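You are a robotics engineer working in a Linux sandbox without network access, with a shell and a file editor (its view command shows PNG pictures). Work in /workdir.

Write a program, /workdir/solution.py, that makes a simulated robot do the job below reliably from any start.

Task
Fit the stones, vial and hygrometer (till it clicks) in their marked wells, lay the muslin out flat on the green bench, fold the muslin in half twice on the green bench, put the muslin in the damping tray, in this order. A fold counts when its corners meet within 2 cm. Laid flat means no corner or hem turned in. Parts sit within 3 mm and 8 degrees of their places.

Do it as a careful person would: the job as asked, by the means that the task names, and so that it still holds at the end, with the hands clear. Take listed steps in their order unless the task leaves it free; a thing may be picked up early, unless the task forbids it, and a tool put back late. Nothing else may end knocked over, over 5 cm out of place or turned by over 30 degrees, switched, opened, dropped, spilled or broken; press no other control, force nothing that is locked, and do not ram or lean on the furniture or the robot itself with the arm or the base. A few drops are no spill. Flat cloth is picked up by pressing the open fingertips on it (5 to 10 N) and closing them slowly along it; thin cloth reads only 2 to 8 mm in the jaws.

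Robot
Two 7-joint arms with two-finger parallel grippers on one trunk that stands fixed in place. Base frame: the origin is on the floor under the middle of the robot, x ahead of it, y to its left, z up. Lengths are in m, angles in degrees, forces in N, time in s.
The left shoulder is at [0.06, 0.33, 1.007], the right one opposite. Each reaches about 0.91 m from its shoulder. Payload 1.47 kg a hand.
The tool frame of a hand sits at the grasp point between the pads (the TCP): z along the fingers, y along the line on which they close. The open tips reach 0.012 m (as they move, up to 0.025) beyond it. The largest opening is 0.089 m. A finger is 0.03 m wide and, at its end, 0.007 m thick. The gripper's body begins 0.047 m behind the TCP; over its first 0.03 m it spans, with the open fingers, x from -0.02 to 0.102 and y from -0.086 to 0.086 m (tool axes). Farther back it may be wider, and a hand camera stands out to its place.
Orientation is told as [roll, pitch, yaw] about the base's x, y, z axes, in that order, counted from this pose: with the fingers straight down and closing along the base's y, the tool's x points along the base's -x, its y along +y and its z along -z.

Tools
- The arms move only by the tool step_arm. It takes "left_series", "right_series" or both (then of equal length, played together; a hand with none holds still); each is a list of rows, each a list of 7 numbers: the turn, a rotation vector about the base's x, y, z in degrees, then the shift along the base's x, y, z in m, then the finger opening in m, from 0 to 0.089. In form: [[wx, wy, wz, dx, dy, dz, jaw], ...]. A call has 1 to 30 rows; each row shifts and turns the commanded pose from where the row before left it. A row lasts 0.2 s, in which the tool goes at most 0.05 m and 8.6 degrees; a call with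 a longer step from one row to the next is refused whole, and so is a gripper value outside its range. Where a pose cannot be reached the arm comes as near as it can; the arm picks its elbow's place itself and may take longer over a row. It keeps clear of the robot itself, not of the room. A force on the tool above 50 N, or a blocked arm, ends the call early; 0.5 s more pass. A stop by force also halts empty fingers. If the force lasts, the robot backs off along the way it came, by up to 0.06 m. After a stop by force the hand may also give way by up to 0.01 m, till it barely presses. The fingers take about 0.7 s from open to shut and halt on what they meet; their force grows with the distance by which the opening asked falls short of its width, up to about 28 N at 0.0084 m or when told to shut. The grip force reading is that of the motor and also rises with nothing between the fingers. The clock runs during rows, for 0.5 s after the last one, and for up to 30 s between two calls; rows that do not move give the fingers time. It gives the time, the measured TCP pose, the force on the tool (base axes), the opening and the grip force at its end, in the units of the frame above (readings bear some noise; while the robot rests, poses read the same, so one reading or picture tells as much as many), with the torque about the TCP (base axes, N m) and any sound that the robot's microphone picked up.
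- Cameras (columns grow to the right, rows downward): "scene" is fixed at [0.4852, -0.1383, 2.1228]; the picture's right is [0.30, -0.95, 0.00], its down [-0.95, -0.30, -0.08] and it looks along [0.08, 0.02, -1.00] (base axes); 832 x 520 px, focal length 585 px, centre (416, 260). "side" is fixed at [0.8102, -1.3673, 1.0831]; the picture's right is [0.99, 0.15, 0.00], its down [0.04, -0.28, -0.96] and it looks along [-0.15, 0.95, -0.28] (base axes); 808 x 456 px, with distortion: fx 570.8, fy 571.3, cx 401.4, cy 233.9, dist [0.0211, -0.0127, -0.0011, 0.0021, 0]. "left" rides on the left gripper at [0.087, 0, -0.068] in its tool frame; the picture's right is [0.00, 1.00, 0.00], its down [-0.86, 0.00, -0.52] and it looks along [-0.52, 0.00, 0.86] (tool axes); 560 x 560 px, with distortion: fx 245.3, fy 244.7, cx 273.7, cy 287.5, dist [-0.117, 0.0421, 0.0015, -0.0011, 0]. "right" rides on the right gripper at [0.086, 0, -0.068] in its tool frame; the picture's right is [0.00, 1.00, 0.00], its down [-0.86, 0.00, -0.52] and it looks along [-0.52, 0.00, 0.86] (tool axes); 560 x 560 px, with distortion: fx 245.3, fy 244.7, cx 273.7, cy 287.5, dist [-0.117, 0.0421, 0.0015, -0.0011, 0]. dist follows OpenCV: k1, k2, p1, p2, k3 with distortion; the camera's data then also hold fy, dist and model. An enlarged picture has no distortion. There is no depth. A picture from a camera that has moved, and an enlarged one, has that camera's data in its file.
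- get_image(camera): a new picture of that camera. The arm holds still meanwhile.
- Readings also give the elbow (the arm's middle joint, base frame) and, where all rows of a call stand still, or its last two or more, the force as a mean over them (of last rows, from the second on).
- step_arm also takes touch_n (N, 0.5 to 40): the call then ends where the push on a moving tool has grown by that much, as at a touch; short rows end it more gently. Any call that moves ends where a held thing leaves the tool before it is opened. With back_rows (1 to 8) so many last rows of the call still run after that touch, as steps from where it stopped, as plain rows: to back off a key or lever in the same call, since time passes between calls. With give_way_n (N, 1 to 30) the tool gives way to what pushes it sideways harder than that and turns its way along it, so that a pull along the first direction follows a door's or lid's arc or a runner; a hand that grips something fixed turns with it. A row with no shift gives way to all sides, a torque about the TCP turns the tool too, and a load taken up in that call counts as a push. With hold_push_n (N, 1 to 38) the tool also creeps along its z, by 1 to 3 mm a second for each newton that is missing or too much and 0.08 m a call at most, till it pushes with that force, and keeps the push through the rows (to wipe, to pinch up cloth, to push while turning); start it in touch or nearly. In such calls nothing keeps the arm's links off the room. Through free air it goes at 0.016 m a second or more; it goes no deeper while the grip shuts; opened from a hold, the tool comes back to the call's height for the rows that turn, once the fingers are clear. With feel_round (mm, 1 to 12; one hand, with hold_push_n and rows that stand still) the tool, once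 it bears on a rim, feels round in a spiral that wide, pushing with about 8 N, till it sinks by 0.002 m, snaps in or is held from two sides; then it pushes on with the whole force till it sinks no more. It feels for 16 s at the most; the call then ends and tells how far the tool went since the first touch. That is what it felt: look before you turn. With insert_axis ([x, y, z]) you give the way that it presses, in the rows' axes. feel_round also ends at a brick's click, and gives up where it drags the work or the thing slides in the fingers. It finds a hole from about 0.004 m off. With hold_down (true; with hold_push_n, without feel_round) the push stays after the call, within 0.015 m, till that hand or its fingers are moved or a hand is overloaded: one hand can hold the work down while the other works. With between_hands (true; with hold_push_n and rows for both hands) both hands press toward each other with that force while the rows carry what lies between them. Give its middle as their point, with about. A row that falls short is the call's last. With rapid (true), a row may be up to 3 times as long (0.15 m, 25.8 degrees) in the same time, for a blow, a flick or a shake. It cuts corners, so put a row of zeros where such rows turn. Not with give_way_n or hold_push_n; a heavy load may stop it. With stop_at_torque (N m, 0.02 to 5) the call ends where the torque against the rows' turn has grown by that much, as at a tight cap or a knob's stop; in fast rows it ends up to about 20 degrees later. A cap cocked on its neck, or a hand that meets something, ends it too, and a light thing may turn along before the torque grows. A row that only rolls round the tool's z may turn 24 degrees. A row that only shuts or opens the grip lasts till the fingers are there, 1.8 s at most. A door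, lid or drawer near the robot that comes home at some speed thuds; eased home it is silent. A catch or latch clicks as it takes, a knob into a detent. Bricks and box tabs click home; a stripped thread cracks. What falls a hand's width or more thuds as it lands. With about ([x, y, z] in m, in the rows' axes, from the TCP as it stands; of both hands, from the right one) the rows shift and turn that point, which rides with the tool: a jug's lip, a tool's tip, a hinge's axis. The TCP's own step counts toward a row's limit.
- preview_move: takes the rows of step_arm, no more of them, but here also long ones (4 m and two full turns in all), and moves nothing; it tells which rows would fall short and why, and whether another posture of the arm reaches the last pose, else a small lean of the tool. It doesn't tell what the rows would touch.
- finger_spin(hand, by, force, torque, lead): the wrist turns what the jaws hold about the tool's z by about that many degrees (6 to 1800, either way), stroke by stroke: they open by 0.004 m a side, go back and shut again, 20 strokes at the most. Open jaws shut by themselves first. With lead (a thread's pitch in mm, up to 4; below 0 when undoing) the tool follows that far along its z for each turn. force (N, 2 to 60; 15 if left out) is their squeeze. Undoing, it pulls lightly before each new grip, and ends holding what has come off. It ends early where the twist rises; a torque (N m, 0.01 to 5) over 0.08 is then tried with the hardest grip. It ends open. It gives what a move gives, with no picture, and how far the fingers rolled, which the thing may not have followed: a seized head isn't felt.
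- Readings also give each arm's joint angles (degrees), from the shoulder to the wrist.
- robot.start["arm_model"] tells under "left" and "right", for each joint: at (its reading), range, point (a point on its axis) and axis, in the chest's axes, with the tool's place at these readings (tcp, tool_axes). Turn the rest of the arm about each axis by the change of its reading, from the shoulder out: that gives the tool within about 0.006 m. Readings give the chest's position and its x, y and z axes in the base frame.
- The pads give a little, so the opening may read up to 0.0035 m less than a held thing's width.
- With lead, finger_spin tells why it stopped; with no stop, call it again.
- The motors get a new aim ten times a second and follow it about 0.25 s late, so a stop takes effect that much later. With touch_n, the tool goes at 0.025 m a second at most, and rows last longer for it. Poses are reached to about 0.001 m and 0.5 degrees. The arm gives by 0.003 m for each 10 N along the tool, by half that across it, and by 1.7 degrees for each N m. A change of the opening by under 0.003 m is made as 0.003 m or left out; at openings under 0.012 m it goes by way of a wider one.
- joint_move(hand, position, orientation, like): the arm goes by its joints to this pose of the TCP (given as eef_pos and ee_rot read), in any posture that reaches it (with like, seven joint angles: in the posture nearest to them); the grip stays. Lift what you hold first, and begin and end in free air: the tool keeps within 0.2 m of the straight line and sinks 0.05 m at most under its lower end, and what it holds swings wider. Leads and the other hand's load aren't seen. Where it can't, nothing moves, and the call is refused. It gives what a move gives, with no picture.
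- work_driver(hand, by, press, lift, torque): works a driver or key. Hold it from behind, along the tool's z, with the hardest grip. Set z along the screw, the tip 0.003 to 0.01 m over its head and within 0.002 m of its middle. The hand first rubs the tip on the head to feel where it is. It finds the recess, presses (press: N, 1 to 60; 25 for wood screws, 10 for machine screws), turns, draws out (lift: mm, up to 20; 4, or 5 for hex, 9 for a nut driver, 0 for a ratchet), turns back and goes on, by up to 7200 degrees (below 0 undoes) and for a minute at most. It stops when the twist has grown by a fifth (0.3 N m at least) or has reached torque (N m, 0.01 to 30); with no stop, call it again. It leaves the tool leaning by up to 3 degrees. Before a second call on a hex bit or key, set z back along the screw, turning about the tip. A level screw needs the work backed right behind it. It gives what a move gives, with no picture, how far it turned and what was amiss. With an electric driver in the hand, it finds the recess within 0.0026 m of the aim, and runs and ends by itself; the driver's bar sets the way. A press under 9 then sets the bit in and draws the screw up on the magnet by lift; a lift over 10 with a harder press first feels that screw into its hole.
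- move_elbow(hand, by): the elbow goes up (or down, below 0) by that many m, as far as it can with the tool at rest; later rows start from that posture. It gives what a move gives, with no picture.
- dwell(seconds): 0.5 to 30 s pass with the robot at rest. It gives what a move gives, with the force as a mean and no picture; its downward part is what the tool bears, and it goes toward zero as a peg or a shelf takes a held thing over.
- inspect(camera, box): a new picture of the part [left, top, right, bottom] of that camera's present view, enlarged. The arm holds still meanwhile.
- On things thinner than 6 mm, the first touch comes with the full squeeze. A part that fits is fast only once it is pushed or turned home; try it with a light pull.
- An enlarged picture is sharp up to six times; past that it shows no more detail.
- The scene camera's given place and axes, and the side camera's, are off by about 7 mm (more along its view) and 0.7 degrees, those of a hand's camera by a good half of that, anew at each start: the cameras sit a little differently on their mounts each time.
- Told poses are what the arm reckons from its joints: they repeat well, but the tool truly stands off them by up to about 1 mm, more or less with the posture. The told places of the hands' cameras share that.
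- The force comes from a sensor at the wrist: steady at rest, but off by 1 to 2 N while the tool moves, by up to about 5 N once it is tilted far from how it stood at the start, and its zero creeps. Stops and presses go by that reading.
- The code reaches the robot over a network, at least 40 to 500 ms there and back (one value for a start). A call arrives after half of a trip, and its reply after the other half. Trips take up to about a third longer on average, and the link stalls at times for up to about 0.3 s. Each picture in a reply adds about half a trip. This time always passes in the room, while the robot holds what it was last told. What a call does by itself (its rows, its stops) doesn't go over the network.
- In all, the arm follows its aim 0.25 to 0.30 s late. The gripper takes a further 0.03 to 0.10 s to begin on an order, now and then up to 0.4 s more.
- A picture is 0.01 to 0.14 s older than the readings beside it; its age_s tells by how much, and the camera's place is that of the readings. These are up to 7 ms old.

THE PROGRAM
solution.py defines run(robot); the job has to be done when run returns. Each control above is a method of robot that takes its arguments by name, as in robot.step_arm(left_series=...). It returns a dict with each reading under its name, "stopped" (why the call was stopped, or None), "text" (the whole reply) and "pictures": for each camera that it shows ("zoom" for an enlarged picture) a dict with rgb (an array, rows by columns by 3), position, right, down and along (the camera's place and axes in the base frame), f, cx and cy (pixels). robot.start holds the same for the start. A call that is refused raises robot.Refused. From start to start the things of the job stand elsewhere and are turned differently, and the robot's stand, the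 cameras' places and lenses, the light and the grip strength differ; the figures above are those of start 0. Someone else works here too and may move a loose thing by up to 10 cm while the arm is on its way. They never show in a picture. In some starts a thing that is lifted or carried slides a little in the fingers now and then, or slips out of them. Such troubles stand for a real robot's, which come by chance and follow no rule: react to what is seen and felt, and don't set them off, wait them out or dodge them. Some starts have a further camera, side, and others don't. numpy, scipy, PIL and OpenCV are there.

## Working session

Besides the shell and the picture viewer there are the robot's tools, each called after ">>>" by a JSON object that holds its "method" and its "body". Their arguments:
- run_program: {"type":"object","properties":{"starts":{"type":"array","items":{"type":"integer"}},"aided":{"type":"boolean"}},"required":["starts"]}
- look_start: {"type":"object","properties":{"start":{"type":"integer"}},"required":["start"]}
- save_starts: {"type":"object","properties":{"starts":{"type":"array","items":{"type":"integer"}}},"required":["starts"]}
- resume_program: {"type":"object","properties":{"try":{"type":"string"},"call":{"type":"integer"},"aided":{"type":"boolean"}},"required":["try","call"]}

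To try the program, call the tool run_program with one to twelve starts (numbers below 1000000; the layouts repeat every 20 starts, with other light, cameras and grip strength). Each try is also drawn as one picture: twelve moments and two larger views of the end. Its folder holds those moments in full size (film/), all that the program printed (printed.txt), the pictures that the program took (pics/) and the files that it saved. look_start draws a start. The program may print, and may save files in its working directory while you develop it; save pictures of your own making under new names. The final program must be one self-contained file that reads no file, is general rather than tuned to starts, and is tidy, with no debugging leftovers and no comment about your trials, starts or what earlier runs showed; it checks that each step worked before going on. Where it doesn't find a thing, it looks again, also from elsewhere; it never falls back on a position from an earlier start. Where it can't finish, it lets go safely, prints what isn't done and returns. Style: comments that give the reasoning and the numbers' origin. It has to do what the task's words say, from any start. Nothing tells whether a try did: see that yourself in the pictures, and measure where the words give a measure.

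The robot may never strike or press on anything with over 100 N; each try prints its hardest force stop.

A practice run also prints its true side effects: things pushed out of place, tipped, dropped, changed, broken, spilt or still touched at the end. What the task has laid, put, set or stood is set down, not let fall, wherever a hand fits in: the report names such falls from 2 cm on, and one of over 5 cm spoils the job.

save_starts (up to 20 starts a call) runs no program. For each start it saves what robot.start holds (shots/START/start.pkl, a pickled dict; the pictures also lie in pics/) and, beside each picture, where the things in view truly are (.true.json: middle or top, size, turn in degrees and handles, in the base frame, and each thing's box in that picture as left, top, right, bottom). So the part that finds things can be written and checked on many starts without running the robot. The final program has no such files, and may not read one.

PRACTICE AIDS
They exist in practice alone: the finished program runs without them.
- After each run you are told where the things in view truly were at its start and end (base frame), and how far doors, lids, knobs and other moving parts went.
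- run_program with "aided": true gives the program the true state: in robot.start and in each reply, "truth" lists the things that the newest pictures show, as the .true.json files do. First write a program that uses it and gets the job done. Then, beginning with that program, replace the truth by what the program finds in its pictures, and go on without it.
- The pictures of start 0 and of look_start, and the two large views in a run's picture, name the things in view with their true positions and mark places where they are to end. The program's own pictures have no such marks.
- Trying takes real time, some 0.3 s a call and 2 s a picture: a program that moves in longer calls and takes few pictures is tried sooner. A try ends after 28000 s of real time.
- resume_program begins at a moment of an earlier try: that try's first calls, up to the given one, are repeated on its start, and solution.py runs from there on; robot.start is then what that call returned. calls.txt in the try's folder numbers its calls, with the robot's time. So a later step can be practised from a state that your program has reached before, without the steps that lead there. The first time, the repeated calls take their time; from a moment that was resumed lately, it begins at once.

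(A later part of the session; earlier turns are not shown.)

>>> {"method": "run_program", "body": {"starts": [100,101,102,103,104,105,106,107,108,109,113,116], "aided": true}}

```text
start 100: the program ran to its end; ended at 1489 s after 673 calls; force stops 0; side effects: none; picture: runs/020_start100/film.png
truly, at the start (base frame, m): damping tray middle [0.473, -0.455, 0.745], turned -3.0 degrees; clay stone middle [0.413, -0.562, 0.749], turned 177.0 degrees; clay stone middle [0.416, -0.494, 0.749], turned 177.0 degrees; clay stone middle [0.419, -0.427, 0.749], turned 177.0 degrees; water vial middle [0.528, -0.458, 0.774], turned 177.0 degrees; hygrometer middle [0.523, -0.558, 0.748], turned -3.0 degrees; muslin middle [0.637, 0.291, 0.752], its own corners [[0.654, 0.315, 0.734], [0.727, 0.339, 0.746], [0.583, 0.263, 0.768], [0.489, 0.279, 0.734]], 21% lying open; green bench top [0.68, -0.18, 0.73], turned -90.0 degrees; damper top [0.471, -0.498, 0.737], turned -3.0 degrees
truly, at the end (base frame, m): damping tray middle [0.473, -0.455, 0.745], turned -3.0 degrees; clay stone middle [0.471, -0.324, 0.749], turned 169.0 degrees; clay stone middle [0.428, -0.322, 0.749], turned 177.0 degrees; clay stone middle [0.383, -0.32, 0.749], turned 177.0 degrees; water vial middle [0.514, -0.326, 0.774], turned 177.0 degrees; hygrometer middle [0.567, -0.329, 0.748], turned -3.0 degrees; muslin middle [0.596, 0.062, 0.731], its own corners [[0.436, -0.117, 0.731], [0.739, -0.08, 0.731], [0.756, 0.242, 0.731], [0.441, 0.214, 0.749]], 98% lying open; green bench top [0.68, -0.18, 0.73], turned -90.0 degrees; damper top [0.471, -0.498, 0.737], turned -3.0 degrees

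start 101: the program ran to its end; ended at 1345 s after 697 calls; force stops 0; side effects: none; picture: runs/020_start101/film.png
truly, at the start (base frame, m): damping tray middle [0.417, -0.452, 0.745], turned -1.0 degrees; clay stone middle [0.361, -0.561, 0.749], turned 179.0 degrees; clay stone middle [0.362, -0.493, 0.749], turned 179.0 degrees; clay stone middle [0.363, -0.425, 0.749], turned 179.0 degrees; water vial middle [0.472, -0.453, 0.774], turned 179.0 degrees; hygrometer middle [0.471, -0.553, 0.748], turned -1.0 degrees; muslin middle [0.603, 0.324, 0.752], its own corners [[0.617, 0.384, 0.731], [0.698, 0.327, 0.743], [0.575, 0.279, 0.753], [0.521, 0.374, 0.731]], 16% lying open; green bench top [0.58, -0.18, 0.73], turned -90.0 degrees; damper top [0.417, -0.495, 0.737], turned -1.0 degrees; filter flannel middle [0.675, -0.653, 0.75], its own corners [[0.663, -0.658, 0.731], [0.598, -0.74, 0.74], [0.628, -0.741, 0.771], [0.797, -0.591, 0.731]], 26% lying open
truly, at the end (base frame, m): damping tray middle [0.417, -0.452, 0.745], turned -1.0 degrees; clay stone middle [0.412, -0.322, 0.749], turned 179.0 degrees; clay stone middle [0.367, -0.321, 0.749], turned 179.0 degrees; clay stone middle [0.323, -0.32, 0.749], turned 179.0 degrees; water vial middle [0.454, -0.322, 0.774], turned 179.0 degrees; hygrometer middle [0.507, -0.323, 0.748], turned -1.0 degrees; muslin middle [0.469, 0.065, 0.732], its own corners [[0.635, -0.107, 0.731], [0.331, -0.08, 0.731], [0.299, 0.23, 0.739], [0.624, 0.246, 0.731]], 96% lying open; green bench top [0.58, -0.18, 0.73], turned -90.0 degrees; damper top [0.417, -0.495, 0.737], turned -1.0 degrees

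start 102: the program ran to its end; ended at 369 s after 228 calls; force stops 0; side effects: none; picture: runs/020_start102/film.png
truly, at the start (base frame, m): damping tray middle [0.374, -0.443, 0.745], turned -172.0 degrees; clay stone middle [0.414, -0.327, 0.749], turned 8.0 degrees; clay stone middle [0.423, -0.394, 0.749], turned 8.0 degrees; clay stone middle [0.432, -0.461, 0.749], turned 8.0 degrees; water vial middle [0.319, -0.45, 0.774], turned 8.0 degrees; hygrometer middle [0.306, -0.351, 0.748], turned -172.0 degrees; muslin middle [0.534, 0.27, 0.747], its own corners [[0.589, 0.259, 0.731], [0.632, 0.229, 0.74], [0.479, 0.326, 0.746], [0.42, 0.321, 0.731]], 23% lying open; green bench top [0.58, -0.18, 0.73], turned -90.0 degrees; damper top [0.368, -0.4, 0.737], turned -172.0 degrees
truly, at the end (base frame, m): damping tray middle [0.374, -0.443, 0.745], turned -172.0 degrees; clay stone middle [0.4, -0.573, 0.749], turned 8.0 degrees; clay stone middle [0.443, -0.566, 0.749], turned 8.0 degrees; clay stone middle [0.488, -0.56, 0.749], turned 15.0 degrees; water vial middle [0.357, -0.578, 0.774], turned 8.0 degrees; hygrometer middle [0.308, -0.585, 0.753], turned 180.0 degrees; muslin middle [0.534, 0.27, 0.747], its own corners [[0.589, 0.259, 0.731], [0.632, 0.229, 0.74], [0.479, 0.326, 0.746], [0.42, 0.321, 0.731]], 23% lying open; green bench top [0.58, -0.18, 0.73], turned -90.0 degrees; damper top [0.369, -0.401, 0.737], turned -172.0 degrees; filter flannel middle [0.675, -0.653, 0.75], its own corners [[0.663, -0.658, 0.731], [0.598, -0.74, 0.74], [0.628, -0.741, 0.771], [0.797, -0.591, 0.731]], 26% lying open

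start 103: the program ran to its end; ended at 313 s after 288 calls; force stops 0; side effects: none; picture: runs/020_start103/film.png
truly, at the start (base frame, m): damping tray middle [0.384, -0.423, 0.745], turned -22.0 degrees; clay stone middle [0.292, -0.505, 0.749], turned 158.0 degrees; clay stone middle [0.317, -0.442, 0.749], turned 158.0 degrees; clay stone middle [0.342, -0.379, 0.749], turned 158.0 degrees; water vial middle [0.435, -0.443, 0.774], turned 158.0 degrees; hygrometer middle [0.398, -0.536, 0.748], turned -22.0 degrees; muslin middle [0.52, 0.327, 0.753], its own corners [[0.535, 0.359, 0.737], [0.61, 0.338, 0.753], [0.448, 0.284, 0.757], [0.379, 0.327, 0.733]], 15% lying open; green bench top [0.58, -0.18, 0.73], turned -90.0 degrees; damper top [0.368, -0.463, 0.737], turned -22.0 degrees
truly, at the end (base frame, m): damping tray middle [0.384, -0.423, 0.745], turned -22.0 degrees; clay stone middle [0.424, -0.299, 0.749], turned 158.0 degrees; clay stone middle [0.384, -0.281, 0.749], turned 158.0 degrees; clay stone middle [0.343, -0.266, 0.749], turned 158.0 degrees; water vial middle [0.464, -0.314, 0.774], turned 158.0 degrees; hygrometer middle [0.514, -0.334, 0.748], turned -21.0 degrees; muslin middle [0.52, 0.327, 0.753], its own corners [[0.535, 0.359, 0.737], [0.61, 0.338, 0.753], [0.448, 0.284, 0.757], [0.379, 0.327, 0.733]], 15% lying open; green bench top [0.58, -0.18, 0.73], turned -90.0 degrees; damper top [0.368, -0.463, 0.737], turned -22.0 degrees; filter flannel middle [0.675, -0.653, 0.75], its own corners [[0.663, -0.658, 0.731], [0.598, -0.74, 0.74], [0.628, -0.741, 0.771], [0.798, -0.591, 0.731]], 26% lying open

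start 104: the program ran to its end; ended at 515 s after 356 calls; force stops 0; side effects: none; picture: runs/020_start104/film.png
truly, at the start (base frame, m): damping tray middle [0.398, -0.531, 0.745], turned -9.0 degrees; clay stone middle [0.327, -0.631, 0.749], turned 171.0 degrees; clay stone middle [0.338, -0.564, 0.749], turned 171.0 degrees; clay stone middle [0.348, -0.497, 0.749], turned 171.0 degrees; water vial middle [0.453, -0.539, 0.774], turned 171.0 degrees; hygrometer middle [0.438, -0.638, 0.748], turned -9.0 degrees; muslin middle [0.543, 0.252, 0.755], its own corners [[0.557, 0.299, 0.731], [0.63, 0.301, 0.748], [0.492, 0.199, 0.755], [0.406, 0.273, 0.731]], 15% lying open; green bench top [0.63, -0.23, 0.73], turned -90.0 degrees; damper top [0.392, -0.573, 0.737], turned -9.0 degrees
truly, at the end (base frame, m): damping tray middle [0.398, -0.531, 0.745], turned -9.0 degrees; clay stone middle [0.41, -0.401, 0.749], turned 171.0 degrees; clay stone middle [0.367, -0.394, 0.749], turned 171.0 degrees; clay stone middle [0.323, -0.387, 0.749], turned 171.0 degrees; water vial middle [0.452, -0.407, 0.774], turned 171.0 degrees; hygrometer middle [0.505, -0.414, 0.748], turned -1.0 degrees; muslin middle [0.543, 0.252, 0.754], its own corners [[0.557, 0.299, 0.731], [0.629, 0.302, 0.748], [0.492, 0.199, 0.756], [0.406, 0.273, 0.731]], 15% lying open; green bench top [0.63, -0.23, 0.73], turned -90.0 degrees; damper top [0.392, -0.573, 0.737], turned -9.0 degrees; cake board middle [0.56, 0.045, 0.55], turned 90.0 degrees

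start 105: the program ran to its end; ended at 1563 s after 825 calls; force stops 0; side effects: none; picture: runs/020_start105/film.png
truly, at the start (base frame, m): damping tray middle [0.411, -0.387, 0.745], turned -176.0 degrees; clay stone middle [0.459, -0.274, 0.749], turned 4.0 degrees; clay stone middle [0.463, -0.342, 0.749], turned 4.0 degrees; clay stone middle [0.467, -0.41, 0.749], turned 4.0 degrees; water vial middle [0.356, -0.391, 0.774], turned 4.0 degrees; hygrometer middle [0.35, -0.291, 0.748], turned -176.0 degrees; muslin middle [0.573, 0.356, 0.751], its own corners [[0.574, 0.389, 0.734], [0.631, 0.44, 0.75], [0.501, 0.337, 0.741], [0.445, 0.294, 0.732]], 19% lying open; green bench top [0.58, -0.13, 0.73], turned -90.0 degrees; damper top [0.408, -0.344, 0.737], turned -176.0 degrees
truly, at the end (base frame, m): damping tray middle [0.411, -0.387, 0.745], turned -176.0 degrees; clay stone middle [0.428, -0.517, 0.749], turned 4.0 degrees; clay stone middle [0.472, -0.514, 0.749], turned 4.0 degrees; clay stone middle [0.516, -0.512, 0.749], turned 4.0 degrees; water vial middle [0.385, -0.52, 0.774], turned 4.0 degrees; hygrometer middle [0.331, -0.523, 0.748], turned -176.0 degrees; muslin middle [0.575, 0.096, 0.732], its own corners [[0.416, 0.278, 0.736], [0.719, 0.236, 0.731], [0.733, -0.081, 0.734], [0.416, -0.054, 0.731]], 97% lying open; green bench top [0.58, -0.13, 0.73], turned -90.0 degrees; damper top [0.408, -0.344, 0.737], turned -176.0 degrees; filter flannel middle [0.675, -0.603, 0.75], its own corners [[0.663, -0.608, 0.731], [0.598, -0.69, 0.74], [0.628, -0.691, 0.771], [0.797, -0.541, 0.731]], 26% lying open

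start 106: the program ran to its end; ended at 1079 s after 620 calls; force stops 0; side effects: none; picture: runs/020_start106/film.png
truly, at the start (base frame, m): damping tray middle [0.469, -0.233, 0.745], turned -89.0 degrees; clay stone middle [0.358, -0.18, 0.749], turned 91.0 degrees; clay stone middle [0.426, -0.178, 0.749], turned 91.0 degrees; clay stone middle [0.493, -0.177, 0.749], turned 91.0 degrees; water vial middle [0.47, -0.288, 0.774], turned 91.0 degrees; hygrometer middle [0.37, -0.29, 0.748], turned -89.0 degrees; muslin middle [0.619, 0.326, 0.752], its own corners [[0.662, 0.345, 0.731], [0.721, 0.341, 0.749], [0.565, 0.32, 0.745], [0.517, 0.315, 0.731]], 18% lying open; green bench top [0.68, -0.08, 0.73], turned -90.0 degrees; damper top [0.426, -0.233, 0.737], turned -89.0 degrees
truly, at the end (base frame, m): damping tray middle [0.469, -0.232, 0.745], turned -89.0 degrees; clay stone middle [0.599, -0.222, 0.749], turned 91.0 degrees; clay stone middle [0.598, -0.178, 0.749], turned 91.0 degrees; clay stone middle [0.598, -0.133, 0.749], turned 91.0 degrees; water vial middle [0.6, -0.265, 0.774], turned 82.0 degrees; hygrometer middle [0.601, -0.318, 0.748], turned -89.0 degrees; muslin middle [0.509, 0.142, 0.732], its own corners [[0.587, 0.323, 0.734], [0.588, 0.319, 0.732], [0.587, -0.04, 0.731], [0.585, -0.028, 0.733]], 51% lying open; green bench top [0.68, -0.08, 0.73], turned -90.0 degrees; damper top [0.426, -0.233, 0.737], turned -89.0 degrees

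start 107: the program ran to its end; ended at 635 s after 363 calls; force stops 0; side effects: none; picture: runs/020_start107/film.png
truly, at the start (base frame, m): damping tray middle [0.39, -0.42, 0.745], turned 163.0 degrees; clay stone middle [0.475, -0.331, 0.749], turned -17.0 degrees; clay stone middle [0.455, -0.396, 0.749], turned -17.0 degrees; clay stone middle [0.435, -0.461, 0.749], turned -17.0 degrees; water vial middle [0.337, -0.404, 0.774], turned -17.0 degrees; hygrometer middle [0.367, -0.308, 0.748], turned 163.0 degrees; muslin middle [0.6, 0.27, 0.755], its own corners [[0.639, 0.279, 0.731], [0.686, 0.296, 0.753], [0.534, 0.265, 0.779], [0.457, 0.288, 0.731]], 16% lying open; green bench top [0.58, -0.18, 0.73], turned -90.0 degrees; damper top [0.403, -0.379, 0.737], turned 163.0 degrees
truly, at the end (base frame, m): damping tray middle [0.39, -0.42, 0.745], turned 163.0 degrees; clay stone middle [0.359, -0.548, 0.749], turned -17.0 degrees; clay stone middle [0.401, -0.561, 0.749], turned -17.0 degrees; clay stone middle [0.444, -0.573, 0.749], turned -17.0 degrees; water vial middle [0.317, -0.534, 0.774], turned -17.0 degrees; hygrometer middle [0.267, -0.519, 0.748], turned 163.0 degrees; muslin middle [0.497, 0.1, 0.732], its own corners [[0.578, -0.067, 0.74], [0.579, 0.262, 0.739], [0.575, 0.27, 0.731], [0.581, -0.065, 0.731]], 50% lying open; green bench top [0.58, -0.18, 0.73], turned -90.0 degrees; damper top [0.403, -0.379, 0.737], turned 163.0 degrees; filter flannel middle [0.675, -0.653, 0.75], its own corners [[0.663, -0.658, 0.731], [0.598, -0.74, 0.74], [0.628, -0.741, 0.771], [0.797, -0.591, 0.731]], 26% lying open

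start 108: the program ran to its end; ended at 1096 s after 581 calls; force stops 0; side effects: none; picture: runs/020_start108/film.png
truly, at the start (base frame, m): damping tray middle [0.374, -0.465, 0.745], turned 19.0 degrees; clay stone middle [0.358, -0.587, 0.749], turned -161.0 degrees; clay stone middle [0.336, -0.523, 0.749], turned -161.0 degrees; clay stone middle [0.313, -0.459, 0.749], turned -161.0 degrees; water vial middle [0.426, -0.447, 0.774], turned -161.0 degrees; hygrometer middle [0.459, -0.541, 0.748], turned 19.0 degrees; muslin middle [0.589, 0.273, 0.752], its own corners [[0.59, 0.324, 0.731], [0.661, 0.332, 0.752], [0.565, 0.206, 0.731], [0.438, 0.266, 0.737]], 18% lying open; green bench top [0.58, -0.18, 0.73], turned -90.0 degrees; damper top [0.388, -0.506, 0.737], turned 19.0 degrees
truly, at the end (base frame, m): damping tray middle [0.374, -0.465, 0.745], turned 19.0 degrees; clay stone middle [0.323, -0.345, 0.749], turned -160.0 degrees; clay stone middle [0.281, -0.359, 0.749], turned -161.0 degrees; clay stone middle [0.24, -0.373, 0.749], turned -161.0 degrees; water vial middle [0.363, -0.33, 0.774], turned -161.0 degrees; hygrometer middle [0.414, -0.313, 0.748], turned 19.0 degrees; muslin middle [0.496, 0.092, 0.733], its own corners [[0.58, 0.266, 0.731], [0.579, -0.063, 0.736], [0.572, -0.083, 0.731], [0.563, 0.238, 0.731]], 50% lying open; green bench top [0.58, -0.18, 0.73], turned -90.0 degrees; damper top [0.388, -0.506, 0.737], turned 19.0 degrees; filter flannel middle [0.675, -0.653, 0.75], its own corners [[0.663, -0.658, 0.731], [0.598, -0.74, 0.74], [0.628, -0.741, 0.771], [0.797, -0.591, 0.731]], 26% lying open

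start 109: the program ran to its end; ended at 1368 s after 637 calls; force stops 0; side effects: none; picture: runs/020_start109/film.png
truly, at the start (base frame, m): damping tray middle [0.467, -0.307, 0.745], turned 57.0 degrees; clay stone middle [0.531, -0.412, 0.749], turned -123.0 degrees; clay stone middle [0.473, -0.375, 0.749], turned -123.0 degrees; clay stone middle [0.416, -0.339, 0.749], turned -123.0 degrees; water vial middle [0.497, -0.26, 0.774], turned -123.0 degrees; hygrometer middle [0.581, -0.314, 0.748], turned 57.0 degrees; muslin middle [0.578, 0.359, 0.75], its own corners [[0.61, 0.372, 0.731], [0.69, 0.347, 0.747], [0.519, 0.392, 0.748], [0.473, 0.418, 0.731]], 20% lying open; green bench top [0.63, -0.13, 0.73], turned -90.0 degrees; damper top [0.504, -0.33, 0.737], turned 57.0 degrees
truly, at the end (base frame, m): damping tray middle [0.468, -0.307, 0.745], turned 57.0 degrees; clay stone middle [0.353, -0.243, 0.749], turned -123.0 degrees; clay stone middle [0.329, -0.28, 0.749], turned -122.0 degrees; clay stone middle [0.306, -0.318, 0.749], turned -123.0 degrees; water vial middle [0.376, -0.207, 0.774], turned -123.0 degrees; hygrometer middle [0.405, -0.162, 0.748], turned 58.0 degrees; muslin middle [0.492, 0.148, 0.732], its own corners [[0.57, -0.031, 0.731], [0.568, -0.024, 0.731], [0.568, 0.331, 0.731], [0.568, 0.32, 0.739]], 49% lying open; green bench top [0.63, -0.13, 0.73], turned -90.0 degrees; damper top [0.504, -0.33, 0.737], turned 57.0 degrees; filter flannel middle [0.725, -0.603, 0.75], its own corners [[0.713, -0.608, 0.731], [0.648, -0.69, 0.74], [0.678, -0.691, 0.771], [0.847, -0.541, 0.731]], 26% lying open

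start 113: the program ran to its end; ended at 1177 s after 649 calls; force stops 0; side effects: none; picture: runs/020_start113/film.png
truly, at the start (base frame, m): damping tray middle [0.435, -0.273, 0.745], turned -164.0 degrees; clay stone middle [0.457, -0.152, 0.749], turned 16.0 degrees; clay stone middle [0.476, -0.217, 0.749], turned 16.0 degrees; clay stone middle [0.495, -0.283, 0.749], turned 16.0 degrees; water vial middle [0.382, -0.289, 0.774], turned 16.0 degrees; hygrometer middle [0.354, -0.193, 0.748], turned -164.0 degrees; muslin middle [0.633, 0.373, 0.752], its own corners [[0.651, 0.393, 0.731], [0.721, 0.415, 0.756], [0.578, 0.352, 0.787], [0.493, 0.357, 0.731]], 16% lying open; green bench top [0.63, -0.13, 0.73], turned -90.0 degrees; damper top [0.423, -0.232, 0.737], turned -164.0 degrees
truly, at the end (base frame, m): damping tray middle [0.435, -0.273, 0.745], turned -164.0 degrees; clay stone middle [0.48, -0.397, 0.749], turned 16.0 degrees; clay stone middle [0.521, -0.385, 0.749], turned 16.0 degrees; clay stone middle [0.564, -0.372, 0.749], turned 22.0 degrees; water vial middle [0.438, -0.409, 0.774], turned 16.0 degrees; hygrometer middle [0.387, -0.424, 0.748], turned -162.0 degrees; muslin middle [0.496, 0.179, 0.732], its own corners [[0.581, 0.011, 0.737], [0.548, 0.336, 0.731], [0.579, 0.344, 0.737], [0.563, 0.032, 0.731]], 50% lying open; green bench top [0.63, -0.13, 0.73], turned -90.0 degrees; damper top [0.423, -0.232, 0.737], turned -164.0 degrees; filter flannel middle [0.725, -0.603, 0.75], its own corners [[0.713, -0.608, 0.731], [0.648, -0.69, 0.74], [0.678, -0.691, 0.771], [0.847, -0.541, 0.731]], 26% lying open

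start 116: the program ran to its end; ended at 274 s after 233 calls; force stops 0; side effects: none; picture: runs/020_start116/film.png
truly, at the start (base frame, m): damping tray middle [0.413, -0.336, 0.745], turned 161.0 degrees; clay stone middle [0.501, -0.25, 0.749], turned -19.0 degrees; clay stone middle [0.479, -0.315, 0.749], turned -19.0 degrees; clay stone middle [0.456, -0.379, 0.749], turned -19.0 degrees; water vial middle [0.361, -0.318, 0.774], turned -19.0 degrees; hygrometer middle [0.394, -0.224, 0.748], turned 161.0 degrees; muslin middle [0.638, 0.257, 0.752], its own corners [[0.615, 0.309, 0.733], [0.7, 0.322, 0.753], [0.578, 0.211, 0.758], [0.513, 0.207, 0.731]], 18% lying open; green bench top [0.58, -0.18, 0.73], turned -90.0 degrees; damper top [0.427, -0.295, 0.737], turned 161.0 degrees
truly, at the end (base frame, m): damping tray middle [0.413, -0.336, 0.745], turned 161.0 degrees; clay stone middle [0.378, -0.463, 0.749], turned -19.0 degrees; clay stone middle [0.42, -0.477, 0.749], turned -19.0 degrees; clay stone middle [0.461, -0.491, 0.749], turned -19.0 degrees; water vial middle [0.338, -0.448, 0.774], turned -19.0 degrees; hygrometer middle [0.289, -0.432, 0.753], turned 160.0 degrees; muslin middle [0.638, 0.257, 0.752], its own corners [[0.615, 0.309, 0.733], [0.7, 0.322, 0.753], [0.578, 0.211, 0.758], [0.513, 0.207, 0.731]], 18% lying open; green bench top [0.58, -0.18, 0.73], turned -90.0 degrees; damper top [0.427, -0.296, 0.737], turned 161.0 degrees; filter flannel middle [0.675, -0.653, 0.75], its own corners [[0.663, -0.658, 0.731], [0.598, -0.74, 0.74], [0.628, -0.741, 0.771], [0.797, -0.591, 0.731]], 26% lying open
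```

```bash
cd /workdir; for s in 100 101 102 103 104 105 106 107 108 109 113 116; do echo "== $s $(grep layout runs/020_start$s/log.txt) RETRY $(grep -c RETRY runs/020_start$s/log.txt) LOST $(grep -c LOST runs/020_start$s/log.txt) looks $(grep -c LOOK runs/020_start$s/log.txt) | $(grep -v '^$' runs/020_start$s/log.txt | tail -1 | cut -c1-150)"; done; grep -h -E "STOP|TEXT|REFUSED" runs/020_*/log.txt | sed -E 's/[0-9.]+//g' | cut -c1-170 | sort | uniq -c | sort -rn | head -20
```

```text
== 100 layout 0 0.008 0.014 False 0.005 RETRY 0 LOST 1 looks 45 | <run_path>.Failed: the muslin would not lie flat
== 101 layout 1 0.005 0.012 False -0.004 RETRY 0 LOST 0 looks 45 | <run_path>.Failed: the muslin would not lie flat
== 102 layout 2 0.008 0.012 True 0.005 RETRY 6 LOST 0 looks 0 | <run_path>.Failed: the hygrometer would not go into its well
== 103 layout 3 0.008 0.014 False -0.004 RETRY 6 LOST 0 looks 0 | <run_path>.Failed: the hygrometer would not go into its well
== 104 layout 4 0.005 0.012 False 0.005 RETRY 0 LOST 0 looks 45 | <run_path>.Failed: the muslin would not lie flat
== 105 layout 5 0.008 0.012 True -0.004 RETRY 0 LOST 1 looks 55 | <run_path>.Failed: the muslin would not lie flat
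== 106 layout 6 0.008 0.014 False 0.005 RETRY 2 LOST 0 looks 27 |    excess [[5.0, 12.0], [3.0, 11.0]]
== 107 layout 7 0.005 0.012 False -0.004 RETRY 0 LOST 1 looks 16 |    excess [[1.0, 8.0], [3.0, 14.0]]
== 108 layout 8 0.008 0.012 True 0.005 RETRY 0 LOST 2 looks 31 |    excess [[-1.0, 7.0], [3.0, 20.0]]
== 109 layout 9 0.008 0.014 False -0.004 RETRY 0 LOST 1 looks 37 |    excess [[2.0, 6.0], [4.0, 16.0]]
== 113 layout 13 0.005 0.012 False -0.004 RETRY 0 LOST 0 looks 44 |    excess [[5.0, 14.0], [3.0, 8.0]]
== 116 layout 16 0.005 0.012 False 0.005 RETRY 6 LOST 0 looks 0 | <run_path>.Failed: the hygrometer would not go into its well
    556    STOP  stopped in row  (right hand): the force on the tool changed by as much as was asked; the commanded pose now lies on the row's line, as far along as the tool got
    363    STOP  stopped in row  (left hand): the force on the tool changed by as much as was asked; the commanded pose now lies on the row's line, as far along as the tool got
     12    STOP  the arm fell short
     10    TEXT ['heard: snap']
      6    STOP  stopped in row  (right hand): the held thing left the tool; the commanded pose is now the measured one
      3    STOP  stopped in row  (left hand): the held thing left the tool; the commanded pose is now the measured one
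      1    TEXT ['right hand out of reach, approached as far as the arm can: row  (row : the arm is stretched; short by  m and  degrees)']
      1    TEXT ['right hand out of reach, approached as far as the arm can: row  (row : joint ,  at its end ( is at the shoulder); short by  m and  degrees)']
```

```bash
cd /workdir; for s in 102 103 116; do echo "== $s"; grep -v "force on the tool" runs/020_start$s/log.txt | sed -n '/hygrometer/,$p' | grep -v -E "   fit|seen|spot" | head -24 | cut -c1-150; done; echo; grep -v "force on the tool" runs/020_start104/log.txt | sed -n '/band/,$p' | head -12 | cut -c1-200
```

```text
== 102
   near [([0.3, -1.6], 0.4, 1.0)]
hygrometer gripped t 194.9 w 0.0445
   near [([1.0, 0.1], 1.1, 1.5)]
hygrometer over t 199.5 w 0.0445
   well moved [0.8 0.2]
hygrometer touch 0.7466 [-1.2  0.3] t 208.0 w 0.0445
hygrometer touch 0.7466 [-1.   0.4] t 210.8 w 0.0445
hygrometer touch 0.7458 [-0.  -0.6] t 214.8 w 0.0445
hygrometer touch 0.7455 [-0.3  0. ] t 221.3 w 0.0445
hygrometer top 0.0082 t 228.8 w 0.0
push 12 False
push 18 False
push 25 False
hygrometer top 0.0086 t 238.9 w 0.0
RETRY hygrometer
hygrometer top 0.0061 t 248.8 w 0.0
push 12 False
push 18 False
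push 25 False
hygrometer top 0.0060 t 259.4 w 0.0
   near [([4.5, 1.7], 4.1, 2.0)]
RETRY hygrometer
hygrometer top 0.0057 t 274.6 w 0.0
push 12 False
== 103
   near [([-1.9, 0.4], 0.4, 1.0)]
hygrometer gripped t 203.7 w 0.0445
   near [([0.5, 0.4], 0.7, 1.1)]
hygrometer over t 207.2 w 0.0445
   well moved [-1.3  0.7]
hygrometer touch 0.7467 [ 0.1 -0.4] t 214.0 w 0.0445
hygrometer touch 0.7457 [-0.3 -0.4] t 218.6 w 0.0445
hygrometer touch 0.7443 [-0.1 -1. ] t 223.4 w 0.0445
hygrometer top 0.0089 t 229.4 w 0.0
push 12 False
push 18 False
push 25 False
hygrometer top 0.0094 t 237.2 w 0.0
RETRY hygrometer
hygrometer top 0.0095 t 245.1 w 0.0
push 12 False
push 18 False
   TEXT ['heard: snap']
push 25 True
hygrometer top 0.0027 t 253.7 w 0.0
   near [([-2.1, 1.9], 0.3, -0.2)]
hygrometer gripped t 262.3 w 0.0339
RETRY hygrometer
   near [([-0.3, 1.5], 0.3, -0.1)]
== 116
   near [([-0.4, 0.4], 0.3, 0.9)]
hygrometer gripped t 146.0 w 0.0443
   near [([1.1, -0.8], 1.2, 1.5)]
hygrometer over t 150.1 w 0.0443
   well moved [-0.2 -0.7]
hygrometer touch 0.7459 [0.3 0.1] t 156.2 w 0.0443
hygrometer touch 0.7458 [-0.8 -0.2] t 159.8 w 0.0443
hygrometer touch 0.7446 [-0.3 -0.9] t 163.6 w 0.0443
hygrometer top 0.0088 t 169.4 w 0.0
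push 12 False
push 18 False
push 25 False
hygrometer top 0.0078 t 177.7 w 0.0
RETRY hygrometer
hygrometer top 0.0065 t 184.8 w 0.0
push 12 False
push 18 False
push 25 False
hygrometer top 0.0062 t 193.4 w 0.0
   near [([11.4, 1.3], 5.8, 3.6)]
RETRY hygrometer
hygrometer top 0.0060 t 203.9 w 0.0
push 12 False
push 18 False

band -0.292 0.35 middle 0.029 near 0.3
   unwind right [58.8, -56.6, -60.1, 126.5, -46.4, 90.3, 14.7]
LOOK 1  t197 a0.16 0.15 size [105, 126, 266, 119] gaps [27, 40, 3, 3] dent 46 true [75, 116, 122, 153, 172, 226]
   shift left [ -2. -14.] 0.72
LOOK 2 one t203 a0.16 0.15 size [106, 130, 269, 116] gaps [26, 43, 2, 2] dent 47 true [75, 116, 122, 153, 172, 226]
   shift left [ -3. -13.] 0.72
LOOK 3 one t210 a0.16 0.15 size [105, 125, 265, 121] gaps [27, 39, 3, 2] dent 45 true [75, 116, 122, 153, 172, 226]
   shift left [ -2. -12.] 0.73
LOOK 4 one t216 a0.16 0.15 size [103, 130, 264, 116] gaps [21, 44, 1, 3] dent 48 true [75, 116, 122, 153, 172, 226]
   shift left [ -3. -13.] 0.73
LOOK 5 one t223 a0.16 0.15 size [105, 127, 266, 118] gaps [25, 41, 3, 3] dent 47 true [75, 116, 122, 153, 172, 226]
   shift left [ -2. -14.] 0.72
```

```bash
cd /workdir; for s in 100 101 102 103 104 105 106 107 108 109 113 116; do echo "== $s $(grep '^mount' runs/020_start$s/log.txt | cut -c1-70)"; grep -E "touch 0|top |^push|RETRY|gripped" runs/020_start$s/log.txt | head -40 | awk '/gripped/{printf "\n  %s:", substr($1,1,3)} /touch/{h=$3; $1=$2=$3=""; sub(/ t .*/,""); gsub(/ +/," "); printf " %.1f%s", (h-0.737)*1000, $0} / top /{printf " top%.1f", $3*1000} /^push/{printf " p%s%s", $2, substr($3,1,1)} /RETRY/{printf " RETRY"}' | tr '\n' ' ' | cut -c1-520; echo; done
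```

```text
== 100 mount 4 [-1.5  0.3 -0.5] [-0.01  0.39  0.33] 0.19 [ 0.473  -0.4556] -2
   sto: -0.1 [ 0. -0.5] top-0.3   sto: 10.0 [0.3 0.4] 0.3 [-1.3 0.1] top-0.5   sto: 0.1 [ 0. -0.2] top-0.5   via: 10.0 [ 0.1 -0.3] 0.1 [-1. -0.2] top-0.8   hyg: 1.2 [ 0.3 -0.2] top0.5 p12F p18T top-0.5

== 101 mount 4 [ 2.6 -0.4  0.3] [ 0.55  0.05 -0.19] 0.2 [ 0.4164 -0.4517] -0.
   sto: 0.1 [-0.5 0.1] top0.0   sto: -0.3 [-0.3 0.4] top0.0   sto: 0.0 [-1.1 0.1] top-0.1   via: -0.3 [-0.5 -0.3] top0.0   hyg: 9.2 [-0.7 0.2] 1.1 [-0.2 -0.4] top1.6 p12F p18T top0.3

== 102 mount 4 [-0.8  2.1  1.9] [ 0.13  0.3  -0.  ] 0.19 [ 0.3732 -0.4436] 18
   sto: -0.1 [-0.3 0.1] top-0.3   sto: -0.1 [ 0.4 -0.2] top-0.4   sto: 0.0 [-0.3 0.6] top-0.1   via: -0.1 [-0. 0.4] top-0.1   hyg: 9.6 [-1.2 0.3] 9.6 [-1. 0.4] 8.8 [-0. -0.6] 8.5 [-0.3 0. ] top8.2 p12F p18F p25F top8.6 RETRY top6.1 p12F p18F p25F top6.0 RETRY top5.7 p12F p18F p25F top5.8 RETRY top6.2 p12F p18F p25F top6.0

== 103 mount 4 [-5.4  4.8  3.3] [-0.22 -0.23 -0.33] 0.25 [ 0.3838 -0.4238] 33
   sto: 9.8 [0.2 0.3] 9.4 [-0.6 -0.2] 9.4 [-0.4 -0.6] 0.0 [ 0.4 -1.2] top-0.1   sto: 9.0 [-0.4 -1.4] 9.6 [-1. -1.1] 9.5 [-0.6 -1.2] 10.1 [ 0.3 -0.1] 10.2 [0.8 0.5] 10.1 [-0.4 0.8] 10.2 [-1.5 -0.1] 10.1 [-1.9 -1.6] 10.0 [-1. -1.2] 0.1 [ 0.2 -2.5] top0.0   sto: -0.1 [ 0.2 -0.4] top0.0   via: 0.1 [ 0.4 -0.3] top-0.2   hyg: 9.7 [ 0.1 -0.4] 8.7 [-0.3 -0.4] 7.3 [-0.1 -1. ] top8.9 p12F p18F p25F top9.4 RETRY top9.5 p12F p18F p25T top2.7   hyg:

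== 104 mount 4 [-0.6  3.2 -1.6] [-0.37 -0.21  0.73] 0.25 [ 0.3987 -0.5312] 35
   sto: 0.0 [-0.3 -0.4] top0.3   sto: 0.3 [-0.4 -0.6] top0.3   sto: 9.1 [-0.1 -0.3] 9.3 [-1. -0.2] -0.1 [-1. -0.5] top-0.2   via: 9.1 [-0.9 -0.1] 0.2 [-1. -0.6] top0.0   hyg: 3.7 [-0. -0.5] top0.9 p12F p18T top-0.4

== 105 mount 4 [ 2.8  1.3 -8.3] [-0.13  0.57  0.56] 0.25 [ 0.4108 -0.3858] 18
   sto: 0.1 [ 0.5 -0.4] top-0.2   sto: 9.3 [-0.5 -0.4] 9.4 [-0.5 -0.4] 9.2 [-0.3 -0.7] 0.1 [ 0.2 -0.6] top-0.2   sto: 9.2 [0.1 0.7] 9.6 [-0.5 -0.2] 9.8 [-0.6 -0.2] 0.2 [ 0.2 -0.5] top-0.2   via: 0.1 [-0. 0.2] top-0.2   hyg: 1.2 [ 0.6 -0.2] top1.2 p12T top0.0

== 106 mount 4 [-2.6  0.6  6.2] [ 0.13  0.05 -0.02] 0.19 [ 0.4686 -0.232 ] 27
   sto: 0.0 [ 0.3 -0.2] top-0.3   sto: -0.1 [-0.4 0.2] top-0.2   sto: 0.0 [0.1 0.2] top-0.4   via: -0.3 [ 0.1 -1.1] top-0.1   hyg: 8.6 [-0.4 0.3] 9.7 [ 0. -0.9] 9.3 [0.6 0.5] 8.3 [-0.2 0.3] top9.3 p12F p18F p25F top9.0 RETRY   hyg: 10.7 [0.1 0.4] 10.6 [-0.1 -1. ] 10.6 [ 0.3 -1.1] 10.7 [0.7 0.3] 10.7 [0.9 0.5] 10.6 [-1.2 -0.1] 10.5 [-0.8 -0.2] 10.7 [-0. -1.3] 10.5 [ 0.3 -1.6] 10.8 [ 1.5 -0.9] 12.8 [ 2.1 -0.1] RETRY   hyg: 9.2 [-0.1 0.1] 8.7 [-0.7 -0.3] 9.4 [ 0.8 -0.4]

== 107 mount 4 [ 3.5  5.  -5.6] [-0.09  0.13 -0.19] 0.19 [ 0.3893 -0.4189] 16
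   sto: 8.9 [0.3 0. ] 9.8 [-0.9 -0.4] 9.8 [-0.6 -0.7] -0.1 [ 0.7 -1.1] top-0.6   sto: -0.2 [-1. 0.] top-0.1   sto: 9.6 [0.1 0.7] 9.4 [-1.1 -0. ] 8.5 [-0. -0.5] top0.1   via: -0.1 [-0.2 -0.3] top-0.1   hyg: 9.0 [-0.6 0.3] 1.5 [-0.5 -0.6] top1.4 p12F p18T top0.3

== 108 mount 4 [6.1 1.  0.8] [-0.04 -0.13 -0.14] 0.19 [ 0.3743 -0.4655] 19.7
   sto: 0.3 [-0.6 -0.4] top0.2   sto: 0.0 [0.2 0.3] top-0.2   sto: -0.1 [-0.5 0.1] top0.0   via: 0.3 [-0.4 0.1] top-0.3   hyg: 8.8 [-0.2 -0.6] 1.5 [-1.1 0.4] top1.4 p12F p18F p25T top0.1

== 109 mount 4 [0.9 3.6 0. ] [ 0.22 -0.3  -0.28] 0.23 [ 0.467  -0.3058] 57.6
   sto: 0.2 [0.3 0.1] top0.2   sto: 0.1 [ 0.3 -0.2] top0.0   sto: -0.3 [-0.1 -0.4] top0.1   via: 0.1 [0.3 0.4] top0.2   hyg: 1.1 [-0.6 -0.3] top1.7 p12F p18T top0.5

== 113 mount 4 [-0.7  4.  -1.3] [-0.31  0.15 -0.07] 0.17 [ 0.4346 -0.2714] 19
   sto: 0.2 [-0.1 0.6] top1.2   sto: -0.1 [0.3 0.8] top1.1   sto: 0.1 [0.1 0.4] top1.0   via: 9.9 [0.4 0. ] 0.0 [-1.5 -0.2] top0.6   hyg: 6.0 [0.1 0.2] top2.1 p12T top1.0

== 116 mount 4 [ 2.8 -0.3  1.7] [-0.06  0.15 -0.23] 0.21 [ 0.4132 -0.3354] 16
   sto: 0.2 [0.4 0.1] top-0.1   sto: -0.2 [ 0. -0.1] top0.0   sto: 0.0 [-0.3 0.3] top0.1   via: 0.2 [-1.4 -0.1] top0.2   hyg: 8.9 [0.3 0.1] 8.8 [-0.8 -0.2] 7.6 [-0.3 -0.9] top8.8 p12F p18F p25F top7.8 RETRY top6.5 p12F p18F p25F top6.2 RETRY top6.0 p12F p18F p25F top6.2 RETRY top6.0 p12F p18F p25F top6.1 RETRY
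```

```bash
cd /workdir; cat > dev/rows.py <<'EOF'
import sys, cv2, numpy as np
# rows.py out size cols plans.png... : each run starts a new row
out, size, cols = sys.argv[1], int(sys.argv[2]), int(sys.argv[3]); R=[]
for f in sys.argv[4:]:
    f, _, sl = f.partition('@')
    im=cv2.imread(f)
    if im is None: continue
    T=[im[i:i+375,j:j+375] for i in range(0,im.shape[0],375) for j in range(0,1500,375)]
    T=[cv2.resize(t,(size,size),interpolation=cv2.INTER_AREA) for t in T if t.any()]
    for k, t in enumerate(T): cv2.putText(t, '%s:%d' % (f.split('start')[1].split('/')[0], k + 1), (3, size - 5), 0, 0.4, (255, 255, 255), 1)
    if sl: T = eval('T[%s]' % sl)
    R += [T[i:i+cols] for i in range(0, len(T), cols)]
cv2.imwrite(out,np.vstack([np.hstack(r+[r[0]*0]*(cols-len(r))) for r in R]))
EOF
python dev/rows.py v/a.png 160 12 runs/020_start{100,101}/plans.png runs/020_start107/plans.png
```

```text
(no output)
```

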